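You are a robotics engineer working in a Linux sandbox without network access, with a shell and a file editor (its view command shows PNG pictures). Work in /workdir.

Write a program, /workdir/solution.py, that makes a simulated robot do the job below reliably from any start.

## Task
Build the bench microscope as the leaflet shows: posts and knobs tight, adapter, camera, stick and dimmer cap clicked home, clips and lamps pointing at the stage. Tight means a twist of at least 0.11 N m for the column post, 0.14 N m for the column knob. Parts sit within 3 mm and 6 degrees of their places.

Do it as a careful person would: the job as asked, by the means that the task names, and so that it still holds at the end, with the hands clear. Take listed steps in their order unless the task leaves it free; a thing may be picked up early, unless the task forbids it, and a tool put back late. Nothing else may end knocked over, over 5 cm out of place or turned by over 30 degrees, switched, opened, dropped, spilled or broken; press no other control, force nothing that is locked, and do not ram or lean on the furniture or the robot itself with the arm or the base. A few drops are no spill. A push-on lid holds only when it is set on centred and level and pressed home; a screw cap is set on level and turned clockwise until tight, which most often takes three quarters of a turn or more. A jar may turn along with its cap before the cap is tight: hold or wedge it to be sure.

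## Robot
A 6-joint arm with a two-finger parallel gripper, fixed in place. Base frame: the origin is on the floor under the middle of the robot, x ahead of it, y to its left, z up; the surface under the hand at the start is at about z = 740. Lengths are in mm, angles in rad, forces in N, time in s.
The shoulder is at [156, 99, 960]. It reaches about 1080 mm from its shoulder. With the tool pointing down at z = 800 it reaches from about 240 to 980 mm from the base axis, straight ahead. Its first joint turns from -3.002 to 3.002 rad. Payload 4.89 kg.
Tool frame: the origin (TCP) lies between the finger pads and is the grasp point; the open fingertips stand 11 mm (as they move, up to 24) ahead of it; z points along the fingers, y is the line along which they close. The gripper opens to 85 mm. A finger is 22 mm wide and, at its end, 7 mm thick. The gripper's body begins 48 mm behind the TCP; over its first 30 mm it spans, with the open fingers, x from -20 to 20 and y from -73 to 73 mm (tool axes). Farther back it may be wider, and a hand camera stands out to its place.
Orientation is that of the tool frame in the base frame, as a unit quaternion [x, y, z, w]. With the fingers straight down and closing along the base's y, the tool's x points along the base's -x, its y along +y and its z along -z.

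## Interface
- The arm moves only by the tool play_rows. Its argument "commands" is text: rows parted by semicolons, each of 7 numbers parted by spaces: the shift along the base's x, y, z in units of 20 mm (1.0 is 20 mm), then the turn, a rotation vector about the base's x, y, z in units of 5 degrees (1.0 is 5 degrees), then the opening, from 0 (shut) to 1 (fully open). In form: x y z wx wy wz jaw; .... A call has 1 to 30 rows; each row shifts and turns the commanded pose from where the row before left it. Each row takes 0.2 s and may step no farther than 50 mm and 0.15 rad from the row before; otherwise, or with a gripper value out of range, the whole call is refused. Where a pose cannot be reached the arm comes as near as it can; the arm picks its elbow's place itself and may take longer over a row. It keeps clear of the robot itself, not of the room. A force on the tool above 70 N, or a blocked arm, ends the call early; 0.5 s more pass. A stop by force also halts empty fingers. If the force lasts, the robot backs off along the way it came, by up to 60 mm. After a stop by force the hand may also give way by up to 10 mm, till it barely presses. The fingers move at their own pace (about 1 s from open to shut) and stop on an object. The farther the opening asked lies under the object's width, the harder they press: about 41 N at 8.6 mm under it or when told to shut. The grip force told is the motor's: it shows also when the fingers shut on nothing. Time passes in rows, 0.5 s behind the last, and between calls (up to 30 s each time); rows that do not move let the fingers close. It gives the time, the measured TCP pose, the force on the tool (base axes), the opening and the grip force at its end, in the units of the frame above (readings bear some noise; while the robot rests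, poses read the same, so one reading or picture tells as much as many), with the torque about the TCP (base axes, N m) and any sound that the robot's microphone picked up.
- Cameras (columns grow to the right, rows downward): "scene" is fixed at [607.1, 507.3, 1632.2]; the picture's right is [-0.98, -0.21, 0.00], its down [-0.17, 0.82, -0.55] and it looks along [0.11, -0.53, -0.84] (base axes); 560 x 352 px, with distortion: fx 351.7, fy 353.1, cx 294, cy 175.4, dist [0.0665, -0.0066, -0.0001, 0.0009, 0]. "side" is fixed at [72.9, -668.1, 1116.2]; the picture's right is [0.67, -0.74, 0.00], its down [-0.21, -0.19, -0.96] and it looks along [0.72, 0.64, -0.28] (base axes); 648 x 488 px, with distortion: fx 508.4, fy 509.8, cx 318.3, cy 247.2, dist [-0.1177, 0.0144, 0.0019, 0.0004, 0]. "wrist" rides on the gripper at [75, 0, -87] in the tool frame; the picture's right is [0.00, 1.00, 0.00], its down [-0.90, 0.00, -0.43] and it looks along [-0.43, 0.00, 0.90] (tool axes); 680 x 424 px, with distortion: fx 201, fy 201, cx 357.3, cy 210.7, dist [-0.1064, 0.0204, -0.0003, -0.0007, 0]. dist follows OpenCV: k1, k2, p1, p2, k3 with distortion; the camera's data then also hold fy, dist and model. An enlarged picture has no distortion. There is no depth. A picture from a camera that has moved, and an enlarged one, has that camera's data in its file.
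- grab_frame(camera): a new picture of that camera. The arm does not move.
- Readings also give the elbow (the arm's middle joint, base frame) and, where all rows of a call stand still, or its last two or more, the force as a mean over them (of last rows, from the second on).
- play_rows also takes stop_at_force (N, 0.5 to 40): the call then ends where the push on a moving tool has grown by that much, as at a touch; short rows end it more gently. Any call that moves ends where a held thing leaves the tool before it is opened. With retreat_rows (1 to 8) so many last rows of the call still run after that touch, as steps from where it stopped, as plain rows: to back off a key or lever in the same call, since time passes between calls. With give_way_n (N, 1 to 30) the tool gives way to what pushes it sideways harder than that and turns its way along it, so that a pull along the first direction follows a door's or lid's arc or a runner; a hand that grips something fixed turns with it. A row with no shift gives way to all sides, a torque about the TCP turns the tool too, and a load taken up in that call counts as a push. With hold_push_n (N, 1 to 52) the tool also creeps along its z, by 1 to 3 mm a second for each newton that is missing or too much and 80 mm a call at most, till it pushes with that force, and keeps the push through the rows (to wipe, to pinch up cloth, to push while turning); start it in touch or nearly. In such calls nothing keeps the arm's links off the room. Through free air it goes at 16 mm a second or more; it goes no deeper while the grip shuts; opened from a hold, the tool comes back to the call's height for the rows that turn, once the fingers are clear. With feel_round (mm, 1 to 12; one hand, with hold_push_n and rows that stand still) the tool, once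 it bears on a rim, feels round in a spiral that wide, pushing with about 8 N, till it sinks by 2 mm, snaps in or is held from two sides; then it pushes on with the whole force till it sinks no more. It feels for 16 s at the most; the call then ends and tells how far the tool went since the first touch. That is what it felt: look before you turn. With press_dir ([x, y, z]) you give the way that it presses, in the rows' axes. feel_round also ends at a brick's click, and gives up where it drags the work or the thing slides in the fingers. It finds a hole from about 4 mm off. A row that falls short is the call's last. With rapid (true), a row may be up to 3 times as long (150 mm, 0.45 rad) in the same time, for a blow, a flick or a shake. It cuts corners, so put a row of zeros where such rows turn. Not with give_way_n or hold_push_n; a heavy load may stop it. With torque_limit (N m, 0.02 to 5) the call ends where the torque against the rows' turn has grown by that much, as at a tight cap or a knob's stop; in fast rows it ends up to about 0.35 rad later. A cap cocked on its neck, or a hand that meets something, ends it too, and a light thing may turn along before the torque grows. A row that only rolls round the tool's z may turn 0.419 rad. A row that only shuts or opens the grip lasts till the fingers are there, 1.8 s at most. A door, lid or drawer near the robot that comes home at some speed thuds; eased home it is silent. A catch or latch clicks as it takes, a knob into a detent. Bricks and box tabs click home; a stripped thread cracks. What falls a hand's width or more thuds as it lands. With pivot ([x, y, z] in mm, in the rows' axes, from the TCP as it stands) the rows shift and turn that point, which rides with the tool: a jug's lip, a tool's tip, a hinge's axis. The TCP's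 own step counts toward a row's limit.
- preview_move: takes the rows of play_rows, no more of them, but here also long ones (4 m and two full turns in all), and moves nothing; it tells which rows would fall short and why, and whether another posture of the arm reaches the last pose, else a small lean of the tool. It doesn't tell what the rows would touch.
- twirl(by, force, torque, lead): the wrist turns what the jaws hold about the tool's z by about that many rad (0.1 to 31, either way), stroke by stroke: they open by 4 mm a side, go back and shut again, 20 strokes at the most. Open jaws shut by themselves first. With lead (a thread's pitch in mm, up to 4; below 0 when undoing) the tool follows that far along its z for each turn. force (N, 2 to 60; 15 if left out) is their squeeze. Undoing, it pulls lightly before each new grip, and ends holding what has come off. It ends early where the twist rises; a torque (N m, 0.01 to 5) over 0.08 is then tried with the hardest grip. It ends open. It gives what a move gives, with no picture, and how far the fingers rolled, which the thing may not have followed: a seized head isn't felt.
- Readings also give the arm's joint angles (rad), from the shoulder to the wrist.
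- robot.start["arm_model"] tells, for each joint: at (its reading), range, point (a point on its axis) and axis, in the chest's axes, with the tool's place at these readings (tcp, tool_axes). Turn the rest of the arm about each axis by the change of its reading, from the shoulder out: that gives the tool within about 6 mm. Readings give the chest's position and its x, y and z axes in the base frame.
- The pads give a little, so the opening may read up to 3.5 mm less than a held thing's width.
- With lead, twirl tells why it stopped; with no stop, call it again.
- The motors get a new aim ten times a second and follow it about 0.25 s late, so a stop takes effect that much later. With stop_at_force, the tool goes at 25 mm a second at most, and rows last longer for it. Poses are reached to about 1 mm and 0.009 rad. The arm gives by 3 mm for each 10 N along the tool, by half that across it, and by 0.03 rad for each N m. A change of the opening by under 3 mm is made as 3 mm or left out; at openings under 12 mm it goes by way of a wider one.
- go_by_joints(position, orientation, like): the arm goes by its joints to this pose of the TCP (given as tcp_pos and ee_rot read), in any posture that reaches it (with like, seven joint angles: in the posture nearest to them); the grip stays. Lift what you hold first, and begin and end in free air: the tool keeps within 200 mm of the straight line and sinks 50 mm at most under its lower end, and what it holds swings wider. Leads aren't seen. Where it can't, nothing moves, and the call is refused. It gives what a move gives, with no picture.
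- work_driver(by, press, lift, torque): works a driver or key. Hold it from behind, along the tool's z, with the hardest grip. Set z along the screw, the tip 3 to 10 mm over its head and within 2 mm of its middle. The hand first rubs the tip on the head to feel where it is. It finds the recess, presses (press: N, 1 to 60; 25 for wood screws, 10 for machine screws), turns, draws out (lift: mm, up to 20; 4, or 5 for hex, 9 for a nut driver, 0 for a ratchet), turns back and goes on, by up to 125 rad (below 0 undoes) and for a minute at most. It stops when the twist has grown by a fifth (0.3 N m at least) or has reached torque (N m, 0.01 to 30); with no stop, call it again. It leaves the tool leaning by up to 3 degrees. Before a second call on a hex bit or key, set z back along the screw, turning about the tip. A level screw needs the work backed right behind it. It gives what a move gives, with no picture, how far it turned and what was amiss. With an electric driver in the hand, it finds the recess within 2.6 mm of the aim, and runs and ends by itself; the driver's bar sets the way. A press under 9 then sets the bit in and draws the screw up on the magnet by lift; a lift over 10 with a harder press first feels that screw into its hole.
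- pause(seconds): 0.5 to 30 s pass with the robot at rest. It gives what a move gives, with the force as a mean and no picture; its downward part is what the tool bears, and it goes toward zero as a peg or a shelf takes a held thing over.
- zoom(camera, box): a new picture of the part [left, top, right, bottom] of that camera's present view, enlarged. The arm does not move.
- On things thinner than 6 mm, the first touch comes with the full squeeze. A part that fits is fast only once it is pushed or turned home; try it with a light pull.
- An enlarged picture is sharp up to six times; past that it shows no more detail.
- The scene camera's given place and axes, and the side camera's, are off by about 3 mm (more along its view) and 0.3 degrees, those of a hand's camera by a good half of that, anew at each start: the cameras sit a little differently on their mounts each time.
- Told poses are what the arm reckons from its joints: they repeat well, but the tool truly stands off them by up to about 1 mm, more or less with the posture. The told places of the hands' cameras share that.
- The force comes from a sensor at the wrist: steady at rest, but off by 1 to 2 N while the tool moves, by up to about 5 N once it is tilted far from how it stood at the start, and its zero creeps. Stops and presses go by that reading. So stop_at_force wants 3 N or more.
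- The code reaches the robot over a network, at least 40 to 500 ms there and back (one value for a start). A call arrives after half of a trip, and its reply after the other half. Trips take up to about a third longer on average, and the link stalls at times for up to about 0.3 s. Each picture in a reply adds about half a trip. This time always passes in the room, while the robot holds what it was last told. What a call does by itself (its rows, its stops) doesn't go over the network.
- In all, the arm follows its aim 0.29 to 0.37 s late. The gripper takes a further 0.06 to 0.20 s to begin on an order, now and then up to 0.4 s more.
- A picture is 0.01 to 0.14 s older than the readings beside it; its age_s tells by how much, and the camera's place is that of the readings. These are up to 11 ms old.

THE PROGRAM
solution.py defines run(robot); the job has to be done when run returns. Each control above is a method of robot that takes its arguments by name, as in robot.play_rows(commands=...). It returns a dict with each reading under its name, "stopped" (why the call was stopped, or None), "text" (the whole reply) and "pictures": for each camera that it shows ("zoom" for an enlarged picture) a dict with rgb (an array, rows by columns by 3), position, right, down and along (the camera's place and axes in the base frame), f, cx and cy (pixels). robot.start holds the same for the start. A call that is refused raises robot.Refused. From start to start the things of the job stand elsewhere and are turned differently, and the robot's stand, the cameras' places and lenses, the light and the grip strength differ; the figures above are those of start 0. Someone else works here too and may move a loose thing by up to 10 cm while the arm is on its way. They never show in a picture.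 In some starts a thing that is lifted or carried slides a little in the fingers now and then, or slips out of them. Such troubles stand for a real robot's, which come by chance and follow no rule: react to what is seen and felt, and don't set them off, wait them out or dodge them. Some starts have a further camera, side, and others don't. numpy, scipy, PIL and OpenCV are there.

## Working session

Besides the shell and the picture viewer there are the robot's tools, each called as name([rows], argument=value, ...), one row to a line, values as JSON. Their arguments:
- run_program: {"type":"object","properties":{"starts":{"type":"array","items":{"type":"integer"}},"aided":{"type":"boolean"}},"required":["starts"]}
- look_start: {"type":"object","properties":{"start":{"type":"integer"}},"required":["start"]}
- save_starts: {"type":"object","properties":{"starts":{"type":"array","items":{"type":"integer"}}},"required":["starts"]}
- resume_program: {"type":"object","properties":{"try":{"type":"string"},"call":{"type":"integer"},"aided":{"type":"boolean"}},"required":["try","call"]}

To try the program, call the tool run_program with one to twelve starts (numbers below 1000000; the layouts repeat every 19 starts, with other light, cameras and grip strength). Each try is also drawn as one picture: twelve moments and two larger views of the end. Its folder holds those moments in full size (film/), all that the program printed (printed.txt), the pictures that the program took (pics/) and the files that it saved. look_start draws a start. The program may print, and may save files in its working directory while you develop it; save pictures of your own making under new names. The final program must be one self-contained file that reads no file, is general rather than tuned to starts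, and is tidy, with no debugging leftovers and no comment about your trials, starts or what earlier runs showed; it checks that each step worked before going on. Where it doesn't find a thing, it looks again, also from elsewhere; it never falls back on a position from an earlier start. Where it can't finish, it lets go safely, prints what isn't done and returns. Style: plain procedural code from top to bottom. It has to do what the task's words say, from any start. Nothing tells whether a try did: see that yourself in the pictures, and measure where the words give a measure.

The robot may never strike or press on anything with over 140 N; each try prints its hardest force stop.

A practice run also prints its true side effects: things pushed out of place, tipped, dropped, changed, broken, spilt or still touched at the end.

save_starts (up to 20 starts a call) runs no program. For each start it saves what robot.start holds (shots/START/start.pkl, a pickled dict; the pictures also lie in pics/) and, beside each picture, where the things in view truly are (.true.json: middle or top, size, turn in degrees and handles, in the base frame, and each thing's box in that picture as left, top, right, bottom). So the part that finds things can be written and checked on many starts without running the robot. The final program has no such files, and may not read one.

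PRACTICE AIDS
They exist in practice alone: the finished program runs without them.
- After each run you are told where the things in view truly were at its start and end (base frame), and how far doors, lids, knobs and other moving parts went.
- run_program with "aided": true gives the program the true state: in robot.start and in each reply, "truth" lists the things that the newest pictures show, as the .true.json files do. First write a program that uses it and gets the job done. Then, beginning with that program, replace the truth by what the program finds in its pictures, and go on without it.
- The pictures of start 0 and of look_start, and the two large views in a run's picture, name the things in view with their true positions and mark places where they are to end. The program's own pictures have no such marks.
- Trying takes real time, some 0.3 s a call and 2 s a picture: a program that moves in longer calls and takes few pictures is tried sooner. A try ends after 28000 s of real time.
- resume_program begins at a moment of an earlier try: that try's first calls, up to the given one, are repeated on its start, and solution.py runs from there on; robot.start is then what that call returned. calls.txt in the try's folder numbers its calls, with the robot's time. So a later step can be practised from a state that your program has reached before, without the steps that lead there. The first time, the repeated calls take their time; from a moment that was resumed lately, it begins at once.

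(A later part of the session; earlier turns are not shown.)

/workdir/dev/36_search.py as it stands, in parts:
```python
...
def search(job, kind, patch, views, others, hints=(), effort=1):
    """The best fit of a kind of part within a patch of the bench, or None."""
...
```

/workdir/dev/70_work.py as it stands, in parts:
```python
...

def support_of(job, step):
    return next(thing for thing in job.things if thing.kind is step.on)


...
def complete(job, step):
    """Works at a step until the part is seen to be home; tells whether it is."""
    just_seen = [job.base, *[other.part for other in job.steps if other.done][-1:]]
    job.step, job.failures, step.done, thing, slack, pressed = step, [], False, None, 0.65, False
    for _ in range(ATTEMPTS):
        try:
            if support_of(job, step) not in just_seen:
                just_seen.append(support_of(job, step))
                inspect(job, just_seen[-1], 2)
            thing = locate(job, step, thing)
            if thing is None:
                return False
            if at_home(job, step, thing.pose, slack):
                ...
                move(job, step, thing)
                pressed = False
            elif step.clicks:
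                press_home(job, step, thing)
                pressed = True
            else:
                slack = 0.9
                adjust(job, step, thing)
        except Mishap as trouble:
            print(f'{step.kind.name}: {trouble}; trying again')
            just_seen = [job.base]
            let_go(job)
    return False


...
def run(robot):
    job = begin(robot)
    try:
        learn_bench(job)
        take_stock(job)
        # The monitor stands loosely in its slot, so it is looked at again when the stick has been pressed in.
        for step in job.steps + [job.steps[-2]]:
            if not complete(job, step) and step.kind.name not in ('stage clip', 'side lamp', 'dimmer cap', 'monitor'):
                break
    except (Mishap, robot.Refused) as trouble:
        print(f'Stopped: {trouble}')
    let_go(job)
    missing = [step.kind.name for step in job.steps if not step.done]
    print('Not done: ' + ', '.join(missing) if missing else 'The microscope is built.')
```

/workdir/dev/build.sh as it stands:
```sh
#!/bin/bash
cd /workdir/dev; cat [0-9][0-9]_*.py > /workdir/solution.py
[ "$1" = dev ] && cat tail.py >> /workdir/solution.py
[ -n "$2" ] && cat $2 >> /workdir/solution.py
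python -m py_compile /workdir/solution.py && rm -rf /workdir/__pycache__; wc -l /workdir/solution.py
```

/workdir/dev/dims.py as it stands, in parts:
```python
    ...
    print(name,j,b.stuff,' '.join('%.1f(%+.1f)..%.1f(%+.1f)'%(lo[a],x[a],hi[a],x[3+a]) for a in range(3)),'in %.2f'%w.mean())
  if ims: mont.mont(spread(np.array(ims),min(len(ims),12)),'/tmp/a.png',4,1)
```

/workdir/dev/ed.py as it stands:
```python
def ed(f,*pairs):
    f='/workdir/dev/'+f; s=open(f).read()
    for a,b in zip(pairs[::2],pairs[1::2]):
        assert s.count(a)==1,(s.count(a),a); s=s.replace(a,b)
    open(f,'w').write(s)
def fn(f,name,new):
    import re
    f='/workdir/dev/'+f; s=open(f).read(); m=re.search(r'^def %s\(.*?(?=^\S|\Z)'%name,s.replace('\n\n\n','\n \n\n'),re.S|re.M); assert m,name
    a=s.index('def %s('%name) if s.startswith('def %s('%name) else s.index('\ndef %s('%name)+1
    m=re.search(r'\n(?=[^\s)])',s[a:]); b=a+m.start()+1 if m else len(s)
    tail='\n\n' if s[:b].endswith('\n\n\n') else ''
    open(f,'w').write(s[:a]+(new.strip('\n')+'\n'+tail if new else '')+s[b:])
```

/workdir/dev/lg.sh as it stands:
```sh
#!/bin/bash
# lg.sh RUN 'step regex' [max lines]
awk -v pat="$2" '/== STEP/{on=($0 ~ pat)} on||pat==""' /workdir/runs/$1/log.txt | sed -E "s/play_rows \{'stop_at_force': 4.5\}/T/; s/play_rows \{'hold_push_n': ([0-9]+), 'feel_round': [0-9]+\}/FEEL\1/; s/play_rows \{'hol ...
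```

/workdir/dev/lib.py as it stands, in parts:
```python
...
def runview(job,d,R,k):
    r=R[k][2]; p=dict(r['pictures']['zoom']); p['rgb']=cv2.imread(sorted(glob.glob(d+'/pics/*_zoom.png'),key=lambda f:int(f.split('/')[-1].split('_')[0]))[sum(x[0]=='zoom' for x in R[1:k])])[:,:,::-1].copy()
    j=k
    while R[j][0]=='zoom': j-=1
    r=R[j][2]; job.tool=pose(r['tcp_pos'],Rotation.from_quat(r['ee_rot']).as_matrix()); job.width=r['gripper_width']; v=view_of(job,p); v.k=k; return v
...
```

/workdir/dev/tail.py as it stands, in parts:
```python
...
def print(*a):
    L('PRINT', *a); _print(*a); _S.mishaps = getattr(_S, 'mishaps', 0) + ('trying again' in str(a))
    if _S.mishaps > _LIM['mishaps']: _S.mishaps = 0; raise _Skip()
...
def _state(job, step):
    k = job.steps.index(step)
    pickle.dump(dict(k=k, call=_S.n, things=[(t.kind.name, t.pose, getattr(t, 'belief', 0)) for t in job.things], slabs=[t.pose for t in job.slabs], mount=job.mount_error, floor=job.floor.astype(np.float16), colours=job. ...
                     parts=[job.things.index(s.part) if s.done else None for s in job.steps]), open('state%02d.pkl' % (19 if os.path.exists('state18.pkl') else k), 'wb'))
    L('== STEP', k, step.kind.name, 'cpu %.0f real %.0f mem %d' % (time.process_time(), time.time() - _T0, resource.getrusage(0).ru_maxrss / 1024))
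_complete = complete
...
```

run_program(starts=[68,69,70,71,72,73,74,75,76,77])

```text
start 68: the program ran to its end; ended at 2105 s after 960 calls; force stops 0; side effects: none; picture: runs/022_start68/film.png
truly, at the start (base frame, mm): stage plate middle [550.0, 143.0, 760.0], turned -88.0 degrees; stage clip middle [539.0, 343.0, 747.0], turned 28.0 degrees; spacer tube middle [482.0, 268.0, 785.0], turned 78.0 degrees; stage clip middle [537.0, 212.0, 753.0], turned 168.0 degrees; spacer tube middle [824.0, 80.0, 777.0], turned 31.0 degrees; lens arm middle [708.0, 158.0, 765.0], turned -90.0 degrees; ring light middle [655.0, -170.0, 764.0], turned -90.0 degrees; zoom lens middle [655.0, -254.0, 790.0], turned -90.0 degrees; small monitor middle [747.0, -182.0, 787.0], turned -90.0 degrees; side lamp middle [782.0, -239.0, 784.0], turned 89.0 degrees; side lamp middle [717.0, -355.0, 784.0], turned 75.0 degrees; column post middle [755.0, 300.0, 800.0], turned 180.0 degrees; column post middle [755.0, 256.0, 800.0], turned 180.0 degrees; column knob middle [626.0, 316.0, 760.0], turned -120.0 degrees; column knob middle [597.0, 248.0, 760.0], turned 20.0 degrees; mount adapter middle [594.0, -323.0, 759.0], turned -131.0 degrees
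truly, at the end (base frame, mm): stage plate middle [603.0, -21.0, 770.0], turned -90.0 degrees; stage clip middle [603.0, -58.0, 771.0], turned 91.0 degrees; spacer tube middle [689.0, 9.0, 803.0], turned -28.0 degrees; stage clip middle [603.0, 17.0, 771.0], turned -89.0 degrees; spacer tube middle [689.0, -51.0, 803.0], turned 59.0 degrees; lens arm middle [640.0, -6.0, 856.0], turned -90.0 degrees; ring light middle [604.0, -21.0, 854.0], turned -60.0 degrees; zoom lens middle [605.0, -21.0, 868.0], turned -75.0 degrees; small monitor middle [663.0, 38.0, 899.0], turned -90.0 degrees; side lamp middle [650.0, -93.0, 790.0], turned 122.0 degrees; side lamp middle [650.0, 51.0, 790.0], turned -122.0 degrees; column post middle [689.0, -51.0, 819.0], turned 94.0 degrees; column post middle [689.0, 9.0, 819.0], turned 157.0 degrees; column knob middle [689.0, 9.0, 872.0], turned 167.0 degrees; column knob middle [689.0, -51.0, 872.0], turned -15.0 degrees; mount adapter middle [603.0, -21.0, 913.0], turned -100.0 degrees
spacer tube: the spacer tube slipped out of the fingers; trying again
The microscope is built.

start 69: the program ran to its end; ended at 2351 s after 1007 calls; force stops 0; side effects: none; picture: runs/022_start69/film.png
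truly, at the start (base frame, mm): stage plate middle [600.0, 43.0, 760.0], turned -88.0 degrees; stage clip middle [590.0, 188.0, 767.0], turned 0.0 degrees; spacer tube middle [528.0, 239.0, 777.0], turned -77.0 degrees; stage clip middle [570.0, 108.0, 753.0], turned 143.0 degrees; spacer tube middle [875.0, 112.0, 777.0], turned -144.0 degrees; lens arm middle [758.0, 58.0, 765.0], turned -90.0 degrees; ring light middle [820.0, -162.0, 764.0], turned -138.0 degrees; zoom lens middle [705.0, -305.0, 790.0], turned 41.0 degrees; small monitor middle [797.0, -282.0, 787.0], turned -90.0 degrees; side lamp middle [849.0, -372.0, 776.0], turned -107.0 degrees; side lamp middle [761.0, -430.0, 784.0], turned -160.0 degrees; column post middle [805.0, 200.0, 800.0], turned 180.0 degrees; column post middle [805.0, 156.0, 800.0], turned 180.0 degrees; column knob middle [687.0, 213.0, 760.0], turned 46.0 degrees; column knob middle [642.0, 146.0, 760.0], turned -69.0 degrees; mount adapter middle [650.0, -423.0, 759.0], turned -17.0 degrees
truly, at the end (base frame, mm): stage plate middle [652.0, -123.0, 770.0], turned -90.0 degrees; stage clip middle [653.0, -160.0, 771.0], turned 90.0 degrees; spacer tube middle [739.0, -92.0, 803.0], turned -136.0 degrees; stage clip middle [652.0, -85.0, 771.0], turned -92.0 degrees; spacer tube middle [739.0, -152.0, 803.0], turned 126.0 degrees; lens arm middle [689.0, -108.0, 856.0], turned -89.0 degrees; ring light middle [652.0, -124.0, 854.0], turned -15.0 degrees; zoom lens middle [652.0, -124.0, 868.0], turned 41.0 degrees; small monitor middle [712.0, -65.0, 898.0], turned -89.0 degrees; side lamp middle [700.0, -50.0, 790.0], turned -124.0 degrees; side lamp middle [700.0, -195.0, 790.0], turned 122.0 degrees; column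 post middle [739.0, -152.0, 819.0], turned 95.0 degrees; column post middle [739.0, -92.0, 819.0], turned 157.0 degrees; column knob middle [739.0, -152.0, 872.0], turned -16.0 degrees; column knob middle [739.0, -92.0, 872.0], turned -102.0 degrees; mount adapter middle [651.0, -124.0, 913.0], turned -1.0 degrees
spacer tube: the spacer tube slipped out of the fingers; trying again
camera: the camera slipped out of the fingers; trying again
The microscope is built.

start 70: the program ran to its end; ended at 2166 s after 1048 calls; force stops 0; side effects: none; picture: runs/022_start70/film.png
truly, at the start (base frame, mm): stage plate middle [500.0, 93.0, 760.0], turned -88.0 degrees; stage clip middle [509.0, 283.0, 755.0], turned -62.0 degrees; spacer tube middle [733.0, -11.0, 785.0], turned -133.0 degrees; stage clip middle [401.0, 251.0, 748.0], turned 122.0 degrees; spacer tube middle [768.0, 119.0, 777.0], turned -166.0 degrees; lens arm middle [658.0, 108.0, 765.0], turned -90.0 degrees; ring light middle [412.0, -317.0, 760.0], turned -132.0 degrees; zoom lens middle [708.0, -113.0, 790.0], turned -157.0 degrees; small monitor middle [697.0, -232.0, 787.0], turned -90.0 degrees; side lamp middle [648.0, -305.0, 784.0], turned 154.0 degrees; side lamp middle [738.0, -368.0, 784.0], turned -1.0 degrees; column post middle [705.0, 250.0, 800.0], turned 180.0 degrees; column post middle [705.0, 206.0, 800.0], turned 180.0 degrees; column knob middle [543.0, 328.0, 752.0], turned 160.0 degrees; column knob middle [513.0, 198.0, 760.0], turned 65.0 degrees; mount adapter middle [525.0, -383.0, 759.0], turned 73.0 degrees
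truly, at the end (base frame, mm): stage plate middle [553.0, -72.0, 770.0], turned -89.0 degrees; stage clip middle [553.0, -34.0, 771.0], turned -90.0 degrees; spacer tube middle [640.0, -102.0, 803.0], turned 151.0 degrees; stage clip middle [554.0, -109.0, 771.0], turned 90.0 degrees; spacer tube middle [640.0, -42.0, 803.0], turned -166.0 degrees; lens arm middle [590.0, -56.0, 856.0], turned -90.0 degrees; ring light middle [554.0, -70.0, 854.0], turned -148.0 degrees; zoom lens middle [554.0, -70.0, 868.0], turned -175.0 degrees; small monitor middle [614.0, -12.0, 899.0], turned -90.0 degrees; side lamp middle [600.0, -144.0, 790.0], turned 123.0 degrees; side lamp middle [600.0, 1.0, 790.0], turned -124.0 degrees; column post middle [639.0, -102.0, 819.0], turned 94.0 degrees; column post middle [639.0, -42.0, 819.0], turned 179.0 degrees; column knob middle [639.0, -42.0, 872.0], turned -116.0 degrees; column knob middle [639.0, -102.0, 872.0], turned 70.0 degrees; mount adapter middle [553.0, -70.0, 913.0], turned 88.0 degrees
stage clip: the fingers did not close on the stage clip; trying again
column post: the column post slipped out of the fingers; trying again
The microscope is built.

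start 71: the program ran to its end; ended at 1747 s after 880 calls; force stops 0; side effects: none; picture: runs/022_start71/film.png
truly, at the start (base frame, mm): stage plate middle [700.0, 93.0, 760.0], turned -88.0 degrees; stage clip middle [629.0, 220.0, 752.0], turned 153.0 degrees; spacer tube middle [843.0, 248.0, 785.0], turned -90.0 degrees; stage clip middle [713.0, 203.0, 753.0], turned -86.0 degrees; spacer tube middle [971.0, 196.0, 777.0], turned 17.0 degrees; lens arm middle [840.0, 93.0, 765.0], turned 89.0 degrees; ring light middle [805.0, -220.0, 764.0], turned -90.0 degrees; zoom lens middle [742.0, -292.0, 790.0], turned 127.0 degrees; small monitor middle [897.0, -232.0, 787.0], turned -90.0 degrees; side lamp middle [811.0, -300.0, 784.0], turned 21.0 degrees; side lamp middle [848.0, -363.0, 784.0], turned 108.0 degrees; column post middle [905.0, 250.0, 800.0], turned 180.0 degrees; column post middle [905.0, 206.0, 800.0], turned 180.0 degrees; column knob middle [770.0, 246.0, 760.0], turned 180.0 degrees; column knob middle [770.0, 186.0, 760.0], turned 180.0 degrees; mount adapter middle [730.0, -396.0, 759.0], turned 53.0 degrees
truly, at the end (base frame, mm): stage plate middle [752.0, -71.0, 770.0], turned -90.0 degrees; stage clip middle [753.0, -34.0, 771.0], turned -88.0 degrees; spacer tube middle [838.0, -101.0, 803.0], turned -135.0 degrees; stage clip middle [753.0, -109.0, 771.0], turned 90.0 degrees; spacer tube middle [839.0, -42.0, 803.0], turned -73.0 degrees; lens arm middle [789.0, -57.0, 856.0], turned -90.0 degrees; ring light middle [753.0, -72.0, 854.0], turned -30.0 degrees; zoom lens middle [754.0, -72.0, 868.0], turned 143.0 degrees; small monitor middle [811.0, -12.0, 899.0], turned -90.0 degrees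; side lamp middle [799.0, -143.0, 790.0], turned 122.0 degrees; side lamp middle [799.0, 1.0, 790.0], turned -124.0 degrees; column post middle [838.0, -102.0, 819.0], turned 111.0 degrees; column post middle [838.0, -42.0, 819.0], turned 164.0 degrees; column knob middle [838.0, -102.0, 872.0], turned 137.0 degrees; column knob middle [838.0, -42.0, 872.0], turned 169.0 degrees; mount adapter middle [753.0, -72.0, 913.0], turned 72.0 degrees
The microscope is built.

start 72: the program ran to its end; ended at 2102 s after 995 calls; force stops 0; side effects: none; picture: runs/022_start72/film.png
truly, at the start (base frame, mm): stage plate middle [650.0, 193.0, 760.0], turned -88.0 degrees; stage clip middle [580.0, 328.0, 753.0], turned 101.0 degrees; spacer tube middle [682.0, 437.0, 753.0], turned 172.0 degrees; stage clip middle [587.0, 176.0, 753.0], turned -103.0 degrees; spacer tube middle [815.0, 344.0, 785.0], turned -158.0 degrees; lens arm middle [808.0, 208.0, 765.0], turned -90.0 degrees; ring light middle [923.0, -226.0, 756.0], turned 4.0 degrees; zoom lens middle [951.0, -28.0, 761.0], turned -89.0 degrees; small monitor middle [847.0, -132.0, 787.0], turned -90.0 degrees; side lamp middle [750.0, -180.0, 784.0], turned -92.0 degrees; side lamp middle [777.0, -260.0, 784.0], turned 83.0 degrees; column post middle [855.0, 350.0, 800.0], turned 180.0 degrees; column post middle [855.0, 306.0, 800.0], turned 180.0 degrees; column knob middle [720.0, 346.0, 760.0], turned 180.0 degrees; column knob middle [662.0, 272.0, 760.0], turned 178.0 degrees; mount adapter middle [725.0, -276.0, 759.0], turned 9.0 degrees
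truly, at the end (base frame, mm): stage plate middle [703.0, 28.0, 770.0], turned -90.0 degrees; stage clip middle [703.0, 65.0, 771.0], turned -90.0 degrees; spacer tube middle [789.0, 57.0, 803.0], turned -180.0 degrees; stage clip middle [703.0, -9.0, 771.0], turned 90.0 degrees; spacer tube middle [789.0, -2.0, 803.0], turned -173.0 degrees; lens arm middle [740.0, 43.0, 856.0], turned -90.0 degrees; ring light middle [704.0, 28.0, 854.0], turned 24.0 degrees; zoom lens middle [704.0, 28.0, 868.0], turned 132.0 degrees; small monitor middle [764.0, 87.0, 899.0], turned -90.0 degrees; side lamp middle [749.0, -44.0, 790.0], turned 124.0 degrees; side lamp middle [750.0, 99.0, 790.0], turned -123.0 degrees; column post middle [789.0, -2.0, 819.0], turned 167.0 degrees; column post middle [789.0, 58.0, 819.0], turned -174.0 degrees; column knob middle [789.0, -2.0, 872.0], turned 113.0 degrees; column knob middle [789.0, 58.0, 872.0], turned -116.0 degrees; mount adapter middle [703.0, 28.0, 913.0], turned 24.0 degrees
dimmer cap: the fingers did not close on the dimmer cap; trying again
stage clip: the fingers did not close on the stage clip; trying again
The microscope is built.

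start 73: the program ran to its end; ended at 2159 s after 1026 calls; force stops 0; side effects: none; picture: runs/022_start73/film.png
truly, at the start (base frame, mm): stage plate middle [550.0, 93.0, 760.0], turned -88.0 degrees; stage clip middle [503.0, 265.0, 751.0], turned -93.0 degrees; spacer tube middle [833.0, -56.0, 753.0], turned -81.0 degrees; stage clip middle [482.0, 210.0, 759.0], turned -32.0 degrees; spacer tube middle [809.0, 162.0, 777.0], turned -4.0 degrees; lens arm middle [708.0, 108.0, 765.0], turned -90.0 degrees; ring light middle [690.0, -224.0, 764.0], turned -174.0 degrees; zoom lens middle [700.0, -308.0, 790.0], turned -112.0 degrees; small monitor middle [747.0, -232.0, 787.0], turned -90.0 degrees; side lamp middle [830.0, -355.0, 776.0], turned -58.0 degrees; side lamp middle [748.0, -382.0, 786.0], turned 180.0 degrees; column post middle [755.0, 250.0, 800.0], turned 180.0 degrees; column post middle [755.0, 206.0, 800.0], turned 180.0 degrees; column knob middle [688.0, 209.0, 760.0], turned 119.0 degrees; column knob middle [620.0, 186.0, 760.0], turned 180.0 degrees; mount adapter middle [695.0, -372.0, 759.0], turned -176.0 degrees
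truly, at the end (base frame, mm): stage plate middle [603.0, -72.0, 770.0], turned -90.0 degrees; stage clip middle [604.0, -109.0, 771.0], turned 90.0 degrees; spacer tube middle [689.0, -41.0, 803.0], turned -102.0 degrees; stage clip middle [602.0, -35.0, 771.0], turned -90.0 degrees; spacer tube middle [689.0, -102.0, 803.0], turned -19.0 degrees; lens arm middle [640.0, -57.0, 856.0], turned -89.0 degrees; ring light middle [603.0, -73.0, 854.0], turned -159.0 degrees; zoom lens middle [603.0, -73.0, 869.0], turned -112.0 degrees; small monitor middle [663.0, -14.0, 899.0], turned -89.0 degrees; side lamp middle [650.0, 0.0, 790.0], turned -123.0 degrees; side lamp middle [650.0, -144.0, 790.0], turned 123.0 degrees; column post middle [689.0, -102.0, 819.0], turned 109.0 degrees; column post middle [689.0, -42.0, 819.0], turned 175.0 degrees; column knob middle [689.0, -42.0, 872.0], turned 108.0 degrees; column knob middle [689.0, -102.0, 872.0], turned -174.0 degrees; mount adapter middle [602.0, -73.0, 914.0], turned -161.0 degrees
stage clip: the fingers did not close on the stage clip; trying again
The microscope is built.

start 74: the program ran to its end; ended at 1796 s after 929 calls; force stops 0; side effects: none; picture: runs/022_start74/film.png
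truly, at the start (base frame, mm): stage plate middle [500.0, 43.0, 760.0], turned -88.0 degrees; stage clip middle [490.0, 188.0, 767.0], turned 0.0 degrees; spacer tube middle [755.0, 13.0, 777.0], turned 168.0 degrees; stage clip middle [507.0, 145.0, 753.0], turned -88.0 degrees; spacer tube middle [471.0, 283.0, 753.0], turned -2.0 degrees; lens arm middle [658.0, 58.0, 765.0], turned -90.0 degrees; ring light middle [758.0, -139.0, 760.0], turned 140.0 degrees; zoom lens middle [581.0, -288.0, 790.0], turned -29.0 degrees; small monitor middle [697.0, -282.0, 787.0], turned -90.0 degrees; side lamp middle [749.0, -397.0, 776.0], turned 18.0 degrees; side lamp middle [637.0, -448.0, 784.0], turned 131.0 degrees; column post middle [705.0, 200.0, 800.0], turned -180.0 degrees; column post middle [705.0, 156.0, 800.0], turned -180.0 degrees; column knob middle [659.0, 270.0, 752.0], turned 147.0 degrees; column knob middle [557.0, 162.0, 760.0], turned -26.0 degrees; mount adapter middle [579.0, -417.0, 759.0], turned -86.0 degrees
truly, at the end (base frame, mm): stage plate middle [552.0, -123.0, 770.0], turned -90.0 degrees; stage clip middle [552.0, -160.0, 771.0], turned 90.0 degrees; spacer tube middle [639.0, -152.0, 803.0], turned 93.0 degrees; stage clip middle [552.0, -85.0, 771.0], turned -90.0 degrees; spacer tube middle [639.0, -93.0, 803.0], turned -82.0 degrees; lens arm middle [589.0, -108.0, 856.0], turned -90.0 degrees; ring light middle [552.0, -124.0, 854.0], turned -103.0 degrees; zoom lens middle [552.0, -123.0, 868.0], turned -13.0 degrees; small monitor middle [611.0, -63.0, 898.0], turned -90.0 degrees; side lamp middle [598.0, -194.0, 790.0], turned 123.0 degrees; side lamp middle [599.0, -50.0, 790.0], turned -121.0 degrees; column post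 middle [638.0, -152.0, 819.0], turned 97.0 degrees; column post middle [638.0, -92.0, 819.0], turned 156.0 degrees; column knob middle [638.0, -92.0, 872.0], turned -35.0 degrees; column knob middle [638.0, -152.0, 872.0], turned -49.0 degrees; mount adapter middle [551.0, -123.0, 913.0], turned -72.0 degrees
ring light: the ring light has slid too far in the fingers; trying again
The microscope is built.

start 75: the program ran to its end; ended at 1639 s after 857 calls; force stops 0; side effects: none; picture: runs/022_start75/film.png
truly, at the start (base frame, mm): stage plate middle [600.0, 43.0, 760.0], turned -88.0 degrees; stage clip middle [575.0, 232.0, 751.0], turned -65.0 degrees; spacer tube middle [873.0, 111.0, 777.0], turned -21.0 degrees; stage clip middle [534.0, 171.0, 753.0], turned 163.0 degrees; spacer tube middle [820.0, -44.0, 785.0], turned 168.0 degrees; lens arm middle [758.0, 58.0, 765.0], turned -90.0 degrees; ring light middle [516.0, -184.0, 761.0], turned -159.0 degrees; zoom lens middle [730.0, -379.0, 790.0], turned -40.0 degrees; small monitor middle [797.0, -282.0, 787.0], turned -90.0 degrees; side lamp middle [840.0, -369.0, 784.0], turned 40.0 degrees; side lamp middle [753.0, -448.0, 784.0], turned 152.0 degrees; column post middle [805.0, 200.0, 800.0], turned -180.0 degrees; column post middle [805.0, 156.0, 800.0], turned -180.0 degrees; column knob middle [643.0, 204.0, 760.0], turned 98.0 degrees; column knob middle [721.0, 168.0, 760.0], turned 144.0 degrees; mount adapter middle [656.0, -431.0, 759.0], turned -144.0 degrees
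truly, at the end (base frame, mm): stage plate middle [652.0, -123.0, 770.0], turned -90.0 degrees; stage clip middle [653.0, -160.0, 771.0], turned 90.0 degrees; spacer tube middle [739.0, -152.0, 803.0], turned -66.0 degrees; stage clip middle [652.0, -85.0, 771.0], turned -90.0 degrees; spacer tube middle [739.0, -93.0, 803.0], turned 93.0 degrees; lens arm middle [689.0, -108.0, 856.0], turned -89.0 degrees; ring light middle [653.0, -124.0, 854.0], turned -173.0 degrees; zoom lens middle [653.0, -125.0, 868.0], turned -24.0 degrees; small monitor middle [712.0, -64.0, 898.0], turned -89.0 degrees; side lamp middle [699.0, -195.0, 790.0], turned 123.0 degrees; side lamp middle [699.0, -50.0, 790.0], turned -124.0 degrees; column post middle [739.0, -152.0, 819.0], turned 95.0 degrees; column post middle [739.0, -92.0, 819.0], turned 156.0 degrees; column knob middle [739.0, -152.0, 872.0], turned 100.0 degrees; column knob middle [739.0, -92.0, 872.0], turned 133.0 degrees; mount adapter middle [652.0, -125.0, 913.0], turned -133.0 degrees
The microscope is built.

start 76: the program ran to its end; ended at 1954 s after 930 calls; force stops 0; side effects: none; picture: runs/022_start76/film.png
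truly, at the start (base frame, mm): stage plate middle [650.0, 93.0, 760.0], turned -88.0 degrees; stage clip middle [657.0, 246.0, 753.0], turned 101.0 degrees; spacer tube middle [786.0, 325.0, 753.0], turned 3.0 degrees; stage clip middle [584.0, 151.0, 753.0], turned 80.0 degrees; spacer tube middle [922.0, 169.0, 777.0], turned 171.0 degrees; lens arm middle [808.0, 108.0, 765.0], turned -90.0 degrees; ring light middle [755.0, -220.0, 764.0], turned -90.0 degrees; zoom lens middle [943.0, -408.0, 761.0], turned -96.0 degrees; small monitor middle [847.0, -232.0, 787.0], turned -90.0 degrees; side lamp middle [881.0, -296.0, 784.0], turned 65.0 degrees; side lamp middle [806.0, -444.0, 749.0], turned -81.0 degrees; column post middle [855.0, 250.0, 800.0], turned 180.0 degrees; column post middle [855.0, 206.0, 800.0], turned 180.0 degrees; column knob middle [742.0, 221.0, 760.0], turned -92.0 degrees; column knob middle [689.0, 181.0, 760.0], turned 120.0 degrees; mount adapter middle [754.0, -377.0, 759.0], turned 180.0 degrees
truly, at the end (base frame, mm): stage plate middle [703.0, -72.0, 770.0], turned -90.0 degrees; stage clip middle [702.0, -35.0, 771.0], turned -91.0 degrees; spacer tube middle [788.0, -42.0, 803.0], turned 16.0 degrees; stage clip middle [702.0, -109.0, 771.0], turned 89.0 degrees; spacer tube middle [789.0, -102.0, 803.0], turned 171.0 degrees; lens arm middle [740.0, -58.0, 856.0], turned -90.0 degrees; ring light middle [702.0, -72.0, 854.0], turned -60.0 degrees; zoom lens middle [702.0, -73.0, 868.0], turned 19.0 degrees; small monitor middle [763.0, -14.0, 899.0], turned -90.0 degrees; side lamp middle [749.0, -144.0, 790.0], turned 123.0 degrees; side lamp middle [749.0, 0.0, 790.0], turned -123.0 degrees; column post middle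 [789.0, -102.0, 819.0], turned 110.0 degrees; column post middle [789.0, -42.0, 819.0], turned 171.0 degrees; column knob middle [789.0, -42.0, 872.0], turned -98.0 degrees; column knob middle [788.0, -102.0, 872.0], turned 101.0 degrees; mount adapter middle [701.0, -73.0, 913.0], turned -151.0 degrees
The microscope is built.

start 77: the program ran to its end; ended at 2022 s after 987 calls; force stops 0; side effects: none; picture: runs/022_start77/film.png
truly, at the start (base frame, mm): stage plate middle [550.0, 93.0, 760.0], turned -88.0 degrees; stage clip middle [487.0, 243.0, 755.0], turned -41.0 degrees; spacer tube middle [809.0, 24.0, 777.0], turned 4.0 degrees; stage clip middle [545.0, 146.0, 753.0], turned 107.0 degrees; spacer tube middle [466.0, 143.0, 777.0], turned -127.0 degrees; lens arm middle [708.0, 108.0, 765.0], turned -90.0 degrees; ring light middle [683.0, -230.0, 764.0], turned 93.0 degrees; zoom lens middle [564.0, -218.0, 790.0], turned -19.0 degrees; small monitor middle [747.0, -232.0, 787.0], turned -90.0 degrees; side lamp middle [645.0, -304.0, 784.0], turned 87.0 degrees; side lamp middle [681.0, -340.0, 784.0], turned 101.0 degrees; column post middle [755.0, 250.0, 800.0], turned 180.0 degrees; column post middle [755.0, 206.0, 800.0], turned 180.0 degrees; column knob middle [602.0, 259.0, 760.0], turned 131.0 degrees; column knob middle [601.0, 170.0, 760.0], turned -61.0 degrees; mount adapter middle [591.0, -353.0, 759.0], turned 79.0 degrees
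truly, at the end (base frame, mm): stage plate middle [602.0, -73.0, 770.0], turned -90.0 degrees; stage clip middle [603.0, -109.0, 771.0], turned 89.0 degrees; spacer tube middle [689.0, -42.0, 803.0], turned -72.0 degrees; stage clip middle [602.0, -35.0, 771.0], turned -90.0 degrees; spacer tube middle [688.0, -102.0, 803.0], turned -127.0 degrees; lens arm middle [639.0, -58.0, 856.0], turned -89.0 degrees; ring light middle [602.0, -73.0, 854.0], turned 109.0 degrees; zoom lens middle [603.0, -74.0, 869.0], turned 17.0 degrees; small monitor middle [662.0, -13.0, 899.0], turned -89.0 degrees; side lamp middle [649.0, 0.0, 790.0], turned -123.0 degrees; side lamp middle [649.0, -144.0, 790.0], turned 123.0 degrees; column post middle [688.0, -42.0, 819.0], turned 155.0 degrees; column post middle [688.0, -102.0, 819.0], turned 111.0 degrees; column knob middle [688.0, -102.0, 872.0], turned 103.0 degrees; column knob middle [688.0, -42.0, 872.0], turned -101.0 degrees; mount adapter middle [602.0, -74.0, 914.0], turned 110.0 degrees
stage clip: the stage clip has slid too far in the fingers; trying again
stage clip: the stage clip slipped out of the fingers; trying again
The microscope is built.
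```

```bash
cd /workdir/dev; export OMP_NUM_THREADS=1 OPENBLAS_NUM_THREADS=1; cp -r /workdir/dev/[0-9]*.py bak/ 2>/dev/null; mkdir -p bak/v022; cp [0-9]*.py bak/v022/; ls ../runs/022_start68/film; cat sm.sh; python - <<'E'
import cv2
im=cv2.imread('/workdir/runs/022_start68/film.png'); print(im.shape)
E
for s in 68 69 70 71 72 73 74 75 76 77; do echo -n "$s: snaps "; grep -c snap ../runs/022_start$s/log.txt | tr '\n' ' '; echo -n " tight "; grep -c "twirl.*torque asked\|twirl.*rose to" ../runs/022_start$s/log.txt | tr '\n' ' '; grep -c thud ../runs/022_start$s/log.txt | tr '\n' ' '; grep "== STEP" ../runs/022_start$s/log.txt | tail -1; done
```

```text
00_0s.png
01_51s.png
02_85s.png
03_187s.png
04_300s.png
05_465s.png
06_688s.png
07_987s.png
08_1217s.png
09_1508s.png
10_1803s.png
11_2105s.png
#!/bin/bash
# sm.sh RUN 'step regex' [lines] : short log
./lg.sh $1 "$2" 900 ${4:-140} | grep -v "^c[0-9]* p[0-9]* T \|sighted\|plan [0-9.]*s None" | awk '/ plan /{p=$0;next} {if(p)print p; p=""; print}' | sed -E 's/ cpu [0-9]+ real.*//; s/STOCK.*MISSING/STOCK missing/; s/grip (ok|SLIP) w ([0-9.]+) ([0-9.]+) [0-9. ]+\[/grip \1 w\2 q\3 [/; s/ open [0-9\/]+//; s/last look //; s/; trying again//; s/play_rows \{\}//' | head -${3:-60}
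(1000, 1280, 3)
68: snaps 4  tight 4 0 2090 c951 p258 == STEP 17 monitor cpu 136 real 2582 mem 311
69: snaps 4  tight 4 0 2334 c998 p283 == STEP 17 monitor cpu 140 real 2700 mem 311
70: snaps 4  tight 4 0 2152 c1039 p289 == STEP 17 monitor cpu 141 real 2551 mem 323
71: snaps 4  tight 4 0 1736 c871 p227 == STEP 17 monitor cpu 116 real 2146 mem 302
72: snaps 4  tight 4 0 2088 c986 p281 == STEP 17 monitor cpu 136 real 2375 mem 332
73: snaps 4  tight 4 0 2146 c1017 p270 == STEP 17 monitor cpu 138 real 2981 mem 316
74: snaps 4  tight 4 0 1784 c920 p235 == STEP 17 monitor cpu 110 real 2143 mem 302
75: snaps 4  tight 4 0 1628 c848 p223 == STEP 17 monitor cpu 108 real 1988 mem 332
76: snaps 4  tight 4 0 1941 c921 p236 == STEP 17 monitor cpu 107 real 2419 mem 303
77: snaps 4  tight 4 0 2009 c978 p268 == STEP 17 monitor cpu 156 real 2321 mem 330
```

View /workdir/runs/022_start69/film.png

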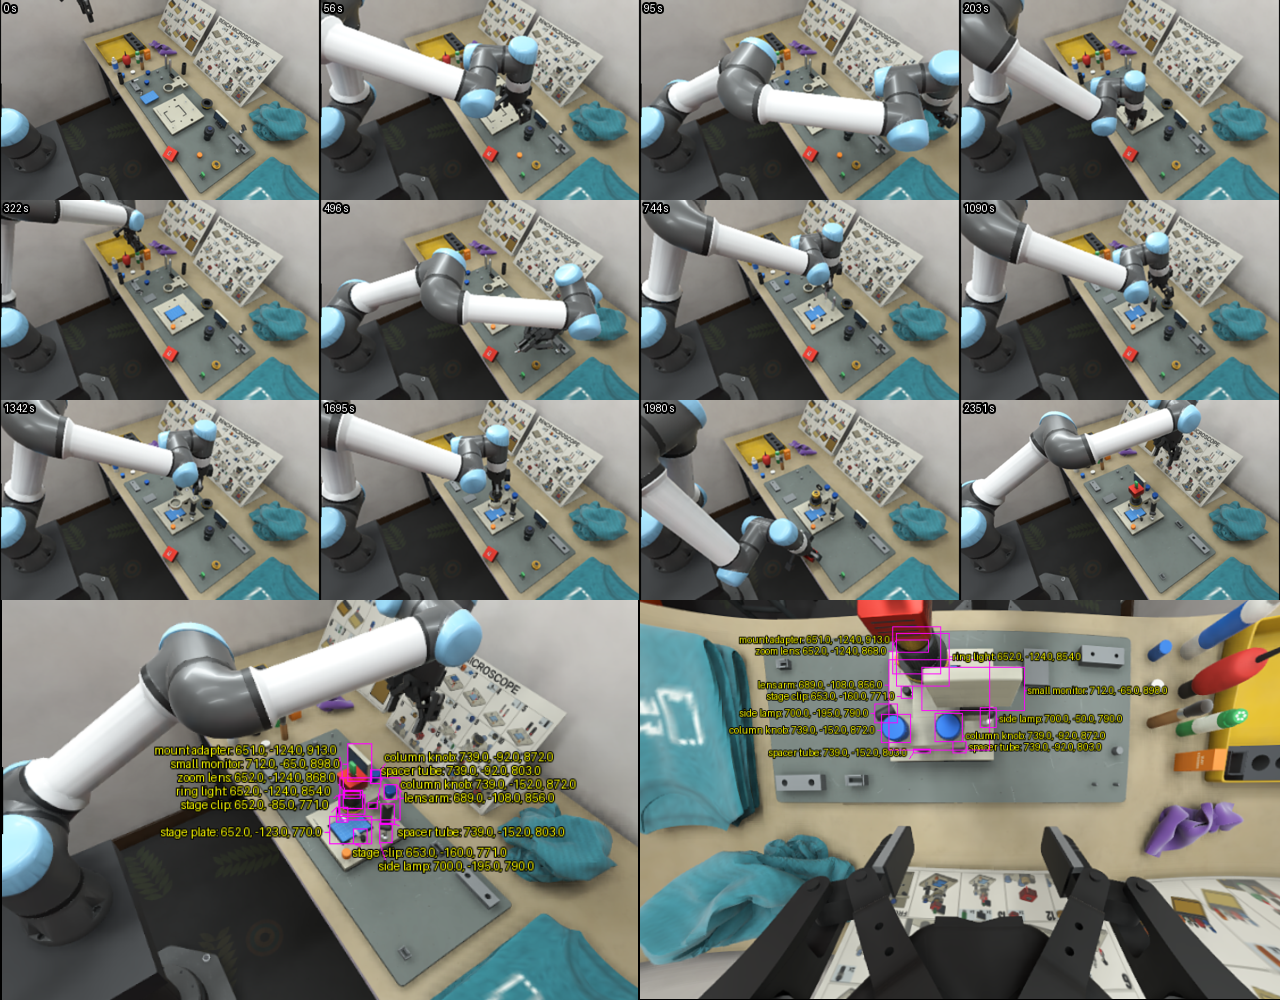

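```bash
cd /workdir/dev; export OMP_NUM_THREADS=1 OPENBLAS_NUM_THREADS=1
cat > tops.py <<'E'
"""python tops.py RUNNO : last stick picture and last monitor picture of each try -> /tmp/a.png"""
import cv2,glob,sys,numpy as np
ims=[]
for d in sorted(glob.glob('/workdir/runs/%s_start*'%sys.argv[1]),key=lambda d:int(d.split('start')[-1])):
    f=sorted(glob.glob(d+'/pics/*_zoom.png'),key=lambda f:int(f.split('/')[-1].split('_')[0]))
    for k in (-3,-1):
        im=cv2.imread(f[k]); im=cv2.resize(im[:,100:580],(300,265)); cv2.putText(im,d.split('start')[-1],(4,22),0,0.7,(0,255,255),2); ims.append(im)
while len(ims)%4: ims.append(0*ims[0])
cv2.imwrite('/tmp/a.png',np.vstack([np.hstack(ims[i:i+4]) for i in range(0,len(ims),4)]))
E
python tops.py 022
./sm.sh 022_start72 'STEP 0 ' 14 170; echo; for s in 70 72 73; do grep -B6 -A1 "did not close on the stage clip" ../runs/022_start$s/log.txt | grep -v "plan.*None" | cut -c1-170 | tail -5; echo; done
```

```text
c60 p30 == STEP 0 dimmer cap
c66 p33 inspect True 0.68 (-122.8 -240.6 -18.1 t0 y5) moved 0.5 
c66 p33 plan 7.1s cost 4.4 w22 lean 0 tilt 0/0 at [ 0. 0. 28.3] to (-71.4 -62.1 0.0 t0 y-30)
c75 p34 PRINT dimmer cap: the fingers did not close on the dimmer cap
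c126 p59 STOCK cpu 13 cap:0.67 arm:0.68 plate:0.77 stand:1.00 camera:0.54 monitor:0.63 light:0.64 lens:0.56 tube:0.75 tube:0.71 adapter:0.73 knob:0.73 knob:0.71 stick:0.6
c132 p62 inspect True 0.67 (-50.6 -233.4 -18.3 t0 y8) moved 0.6 
c132 p62 plan 6.4s cost 4.4 w22 lean 0 tilt 0/0 at [ 0. 0. 28.3] to (-71.4 -62.1 0.0 t0 y-0)
c140 p63 picked w 21.6 q0.75 s1.00 [ 0. -0.3 0. ] err [-0.2 0. -0.7]
c143 p64 grip ok w21.6 q0.68 [-0.3 0.1 0. ] [-0. -0.2 -0. ]
c147 p65 grip ok w21.6 q0.64 [ 0.2 -0. 0.6] [-0. -0.3 -0. ]
c154 p66 PUSH9 [-71.3 -61.8 29.7] F [-1.1, 1.6, 8.3] w 21.6
c156 p66 PUSH20 [-71.6 -61.9 28.7] F [-3.8, 2.3, 19.1] w 21.6 ['snap']
c157 p66 sink True off [-0.1 0. 0.7] F [0.2 1.3 3.6]
c164 p68 inspect True 0.79 (-71.5 -61.5 -0.3 t0 y-5) moved 0.6 misfit 0.5 -0.3 0.0 0.0

 311 c162 p57 plan 0.9s cost 7.5 w31 lean 277 open 41/41 tilt 3/3 at [-2.7 20.3 15.5] to (7.6 -260.9 -11.5 t90 y164)
 311 c162 p57 plan 0.4s cost 13.9 w13 lean 330 open 19/19 tilt 60/30 at [ 0.  16.7 43.4] to (-17.9 -52.0 -10.0 t0 y90)
 311 c162 p57 plan 0.2s cost 6.1 w31 lean 277 open 41/41 tilt 3/3 at [-2.7 20.3 15.5] to (-23.2 -240.9 -11.5 t90 y44)
 330 c171 p58 PRINT stage clip: the fingers did not close on the stage clip; trying again
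 404 c222 p83 STOCK cpu 13 cap:0.84 plate:0.87 clip:0.69 clip:0.61 arm:0.68 camera:0.57 monitor:0.67 light:0.70 lens:0.72 tube:0.83 tube:0.80 adapter:0.71 knob:0.69 knob:

 390 c204 p80 plan 0.4s cost 9.3 w6 lean 270 open 16/16 tilt 4/4 at [ 0.  21.4 -4.6] to (-102.3 -244.2 -11.5 t90 y64)
 390 c204 p80 plan 0.4s cost 13.3 w13 lean 330 open 19/19 tilt 60/30 at [ 0.  16.7 43.4] to (-18.0 -52.0 -10.0 t0 y90)
 390 c204 p80 plan 0.2s cost 8.1 w6 lean 270 open 16/16 tilt 4/4 at [ 0.  21.4 -4.6] to (-65.1 -225.2 -11.5 t90 y-96)
 410 c213 p81 PRINT stage clip: the fingers did not close on the stage clip; trying again
 487 c264 p106 STOCK cpu 14 cap:0.79 plate:0.90 clip:0.59 clip:0.57 arm:0.69 camera:0.53 monitor:0.64 light:0.62 lens:0.58 tube:0.73 tube:0.66 adapter:0.68 knob:0.68 knob

 342 c177 p60 plan 0.3s cost 14.6 w0 lean 240 open 19/11 tilt 55/34 at [ 34.7 -22.8  18.8] to (11.2 -212.9 -11.5 t90 y136)
 342 c177 p60 plan 0.5s cost 13.0 w13 lean 330 open 19/19 tilt 60/30 at [ -0.  -16.7  43.4] to (-18.0 52.0 -10.0 t0 y-90)
 342 c177 p60 plan 0.2s cost 13.3 w0 lean 240 open 19/11 tilt 55/34 at [ 34.7 -22.8  18.8] to (-19.4 -237.0 -11.5 t90 y-144)
 361 c186 p61 PRINT stage clip: the fingers did not close on the stage clip; trying again
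 437 c237 p86 STOCK cpu 24 cap:0.84 plate:0.90 clip:0.75 arm:0.69 camera:0.54 monitor:0.65 light:0.67 lens:0.73 tube:0.80 tube:0.69 adapter:0.73 knob:0.73 knob:0.66 stick
```

View /tmp/a.png

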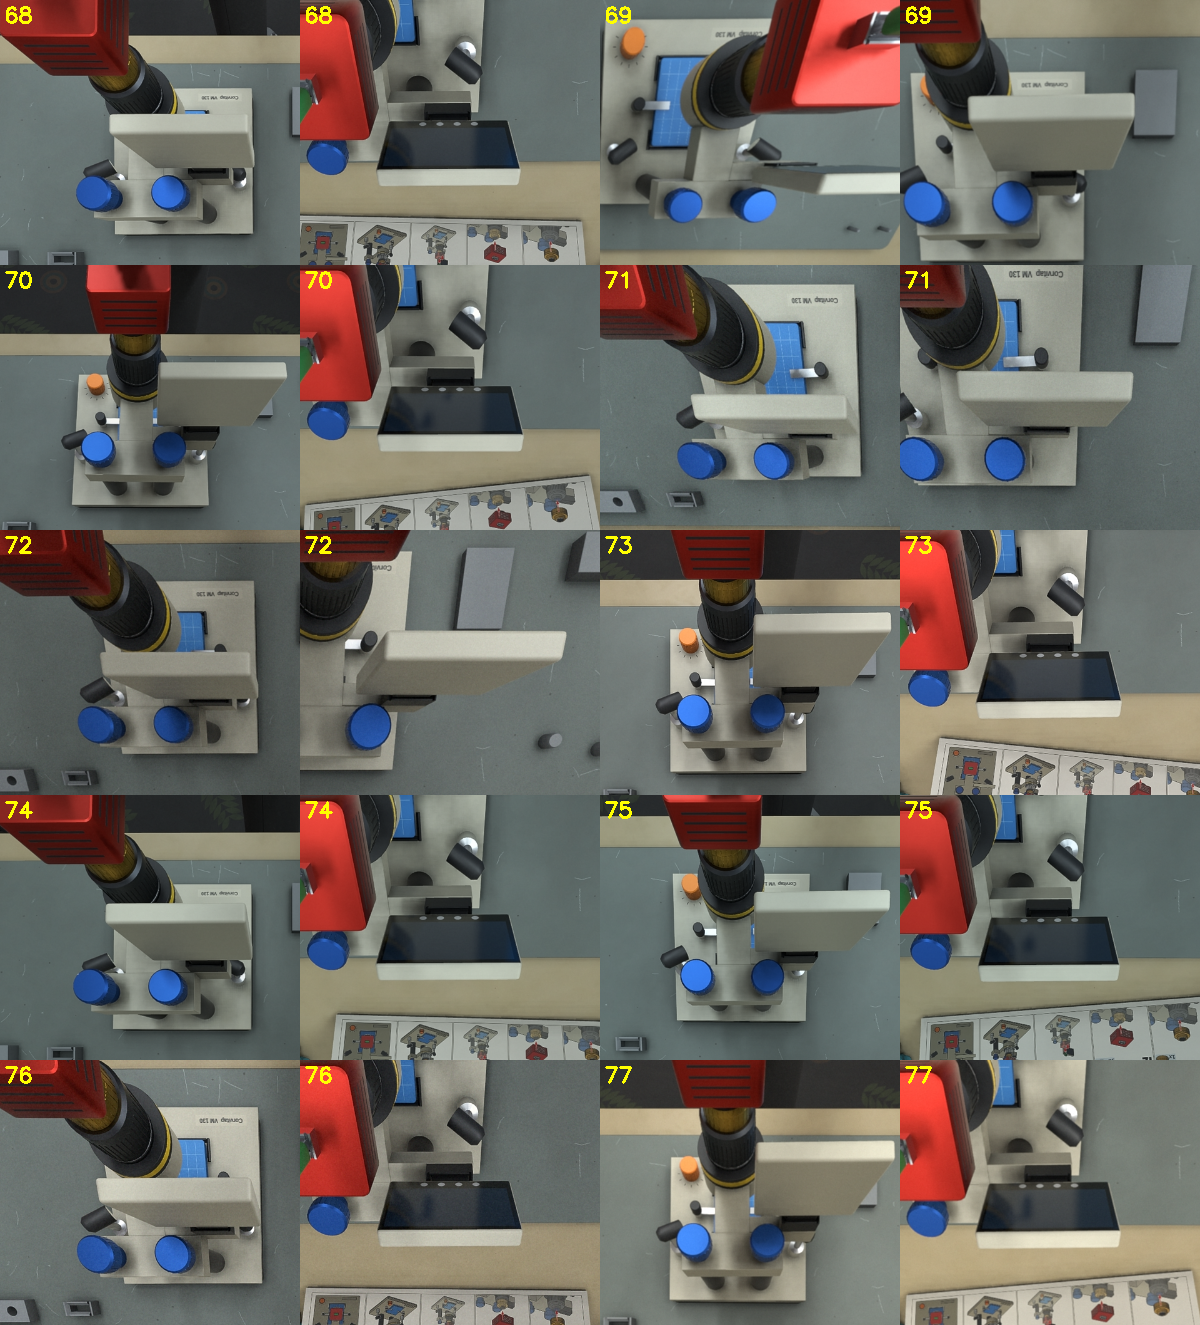

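```bash
cd /workdir/dev; export OMP_NUM_THREADS=1 OPENBLAS_NUM_THREADS=1
cat > drops.py <<'E'
import glob,re,sys
for d in sorted(sum([glob.glob('/workdir/runs/%s_start*'%r) for r in sys.argv[1:]],[])):
    L=open(d+'/log.txt').read().split('\n')
    for i,l in enumerate(L):
        if 'slipped out' in l:
            where=next((re.search(r'\[[^\]]*\]',x).group(0) for x in L[i-1:i-2:-1] if 'play_rows' in x),'?')
            nxt=[re.search(r'\(.*?\)',x).group(0) for x in L[i:i+12] if 'inspect' in x][:1]
            prev=[x.split()[3] for x in L[max(i-6,0):i] if len(x.split())>3][-4:]
            print(d[-11:],l.split('PRINT')[1].split(':')[0],where,nxt,prev)
E
python drops.py 019 020 021 022
```

```text
019_start39  stage clip [ -48.5 -241.6  125.9] ['(-52.2 -219.6 -12.6 t86 y8)'] ['inspect', 'plan', 'picked', 'play_rows']
019_start40  column post [135.3 322.  160.6] ['(135.5 322.1 -18.0 t0 y-6)'] ['inspect', 'plan', 'picked', 'play_rows']
019_start40  zoom lens [ -28.4 -223.5  175.9] ['(-28.6 -223.5 -17.8 t0 y9)'] ['inspect', 'plan', 'picked', 'play_rows']
019_start41  stage clip [-132.2  272.5  130.8] ['(259.4 119.1 3.8 t167 y-84)'] ['plan', 'plan', 'picked', 'play_rows']
019_start41  adapter [  35.8 -305.1  101.8] ['(36.2 -303.0 -17.5 t0 y-6)'] ['inspect', 'plan', 'picked', 'play_rows']
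019_start42  stage clip [ -47.1 -222.9   20.6] ['(-44.7 -237.1 -12.3 t86 y-126)'] ['picked', 'grip', 'grip', 'play_rows']
019_start46  adapter [ -12.7 -241.7   93.4] ['(-11.9 -239.7 -17.6 t0 y27)'] ['inspect', 'plan', 'picked', 'play_rows']
020_start49  spacer tube [ 73.  -30.9 192.5] ['(-137.9 290.2 -17.8 t0 y5)'] ['plan', 'picked', 'grip', 'play_rows']
020_start54  stick [ -24.7 -103.8  253.1] ['(-43.1 -188.7 -17.6 t0 y1)'] ['plan', 'picked', 'grip', 'play_rows']
021_start58  stage plate [-100.   163.9  125. ] ['(-75.1 164.5 -10.2 t0 y5)'] ['inspect', 'plan', 'picked', 'play_rows']
021_start62  dimmer cap [ -79.7 -232.   130.1] ['(-74.5 -243.1 -7.2 t89 y3)'] ['inspect', 'plan', 'picked', 'play_rows']
021_start62  ring light [ 194.2 -189.8  180.4] ['(255.0 -259.9 12.4 t166 y-170)'] ['plan', 'picked', 'grip', 'play_rows']
021_start62  stick [ -39.4 -182.2  188.6] [] ['plan', 'picked', 'grip', 'play_rows']
021_start63  stage clip [-36.6 -51.9  93.6] ['(-16.7 -61.7 5.0 t84 y-92)'] ['plan', 'picked', 'grip', 'play_rows']
021_start67  stage plate [-18.9   4.1 122.7] ['(-40.9 32.5 2.9 t4 y-174)'] ['plan', 'picked', 'grip', 'play_rows']
021_start67  spacer tube [143.3  71.3 172.6] ['(144.4 71.7 -18.3 t0 y-4)'] ['inspect', 'plan', 'picked', 'play_rows']
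022_start68  spacer tube [201.8 102.4 170.2] ['(203.5 103.9 -26.1 t0 y4)'] ['inspect', 'plan', 'picked', 'play_rows']
022_start69  spacer tube [ 68.5  29.6 136.1] ['(68.0 29.7 -0.0 t0 y39)'] ['grip', 'grip', 'sighted', 'play_rows']
022_start69  camera [-156.4 -164.4  140.7] ['(-148.8 -167.9 -21.1 t18 y97)'] ['inspect', 'plan', 'picked', 'play_rows']
022_start70  column post [134.6 277.8 149.8] ['(134.7 278.3 -17.5 t0 y3)'] ['inspect', 'plan', 'picked', 'play_rows']
022_start77  stage clip [ -51.6 -228.5  127.7] ['(-51.6 -281.9 -12.2 t87 y3)'] ['inspect', 'plan', 'picked', 'play_rows']
```

```bash
cd /workdir/dev; export OMP_NUM_THREADS=1 OPENBLAS_NUM_THREADS=1
python - <<'E'
from ed import *
ed('70_work.py',"""    job.step, job.failures, step.done, thing, slack, pressed = step, [], False, None, 0.65, False
""","""    thing, slack, pressed = step.part, 0.9 if step.done else 0.65, False
    job.step, job.failures, step.done = step, [], False
""",
"        except Mishap as trouble:\n            print(f'{step.kind.name}: {trouble}; trying again')","        except (Mishap, job.robot.Refused) as trouble:\n            print(f'{step.kind.name}: {trouble}; trying again')",
"""        # The monitor stands loosely in its slot, so it is looked at again when the stick has been pressed in.
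        for step in job.steps + [job.steps[-2]]:
""","""        for step in work_order(job.steps):
""",
"""def support_of(job, step):""",'''def work_order(steps):
    """The steps, with second looks at the parts that sit loosely: before the lens arm covers them, and at the end."""
    names = [step.kind.name for step in steps]
    arm, swivelling = names.index('lens arm'), [step for step in steps if step.swivels]
    return steps[:arm] + swivelling[:-1] + steps[arm:] + swivelling + [steps[names.index('monitor')]]


def support_of(job, step):''')
ed('tail.py',"""open('state%02d.pkl' % (19 if os.path.exists('state18.pkl') else k), 'wb'))""","""open('state%02d.pkl' % (k + 20 * step.done + 20 * os.path.exists('state18.pkl')), 'wb'))""",
"L('== STEP', k, step.kind.name,","L('== STEP', k + 20 * step.done + 20 * os.path.exists('state18.pkl') * step.done, step.kind.name,")
E
./build.sh dev
```

```text
2084 /workdir/solution.py
```

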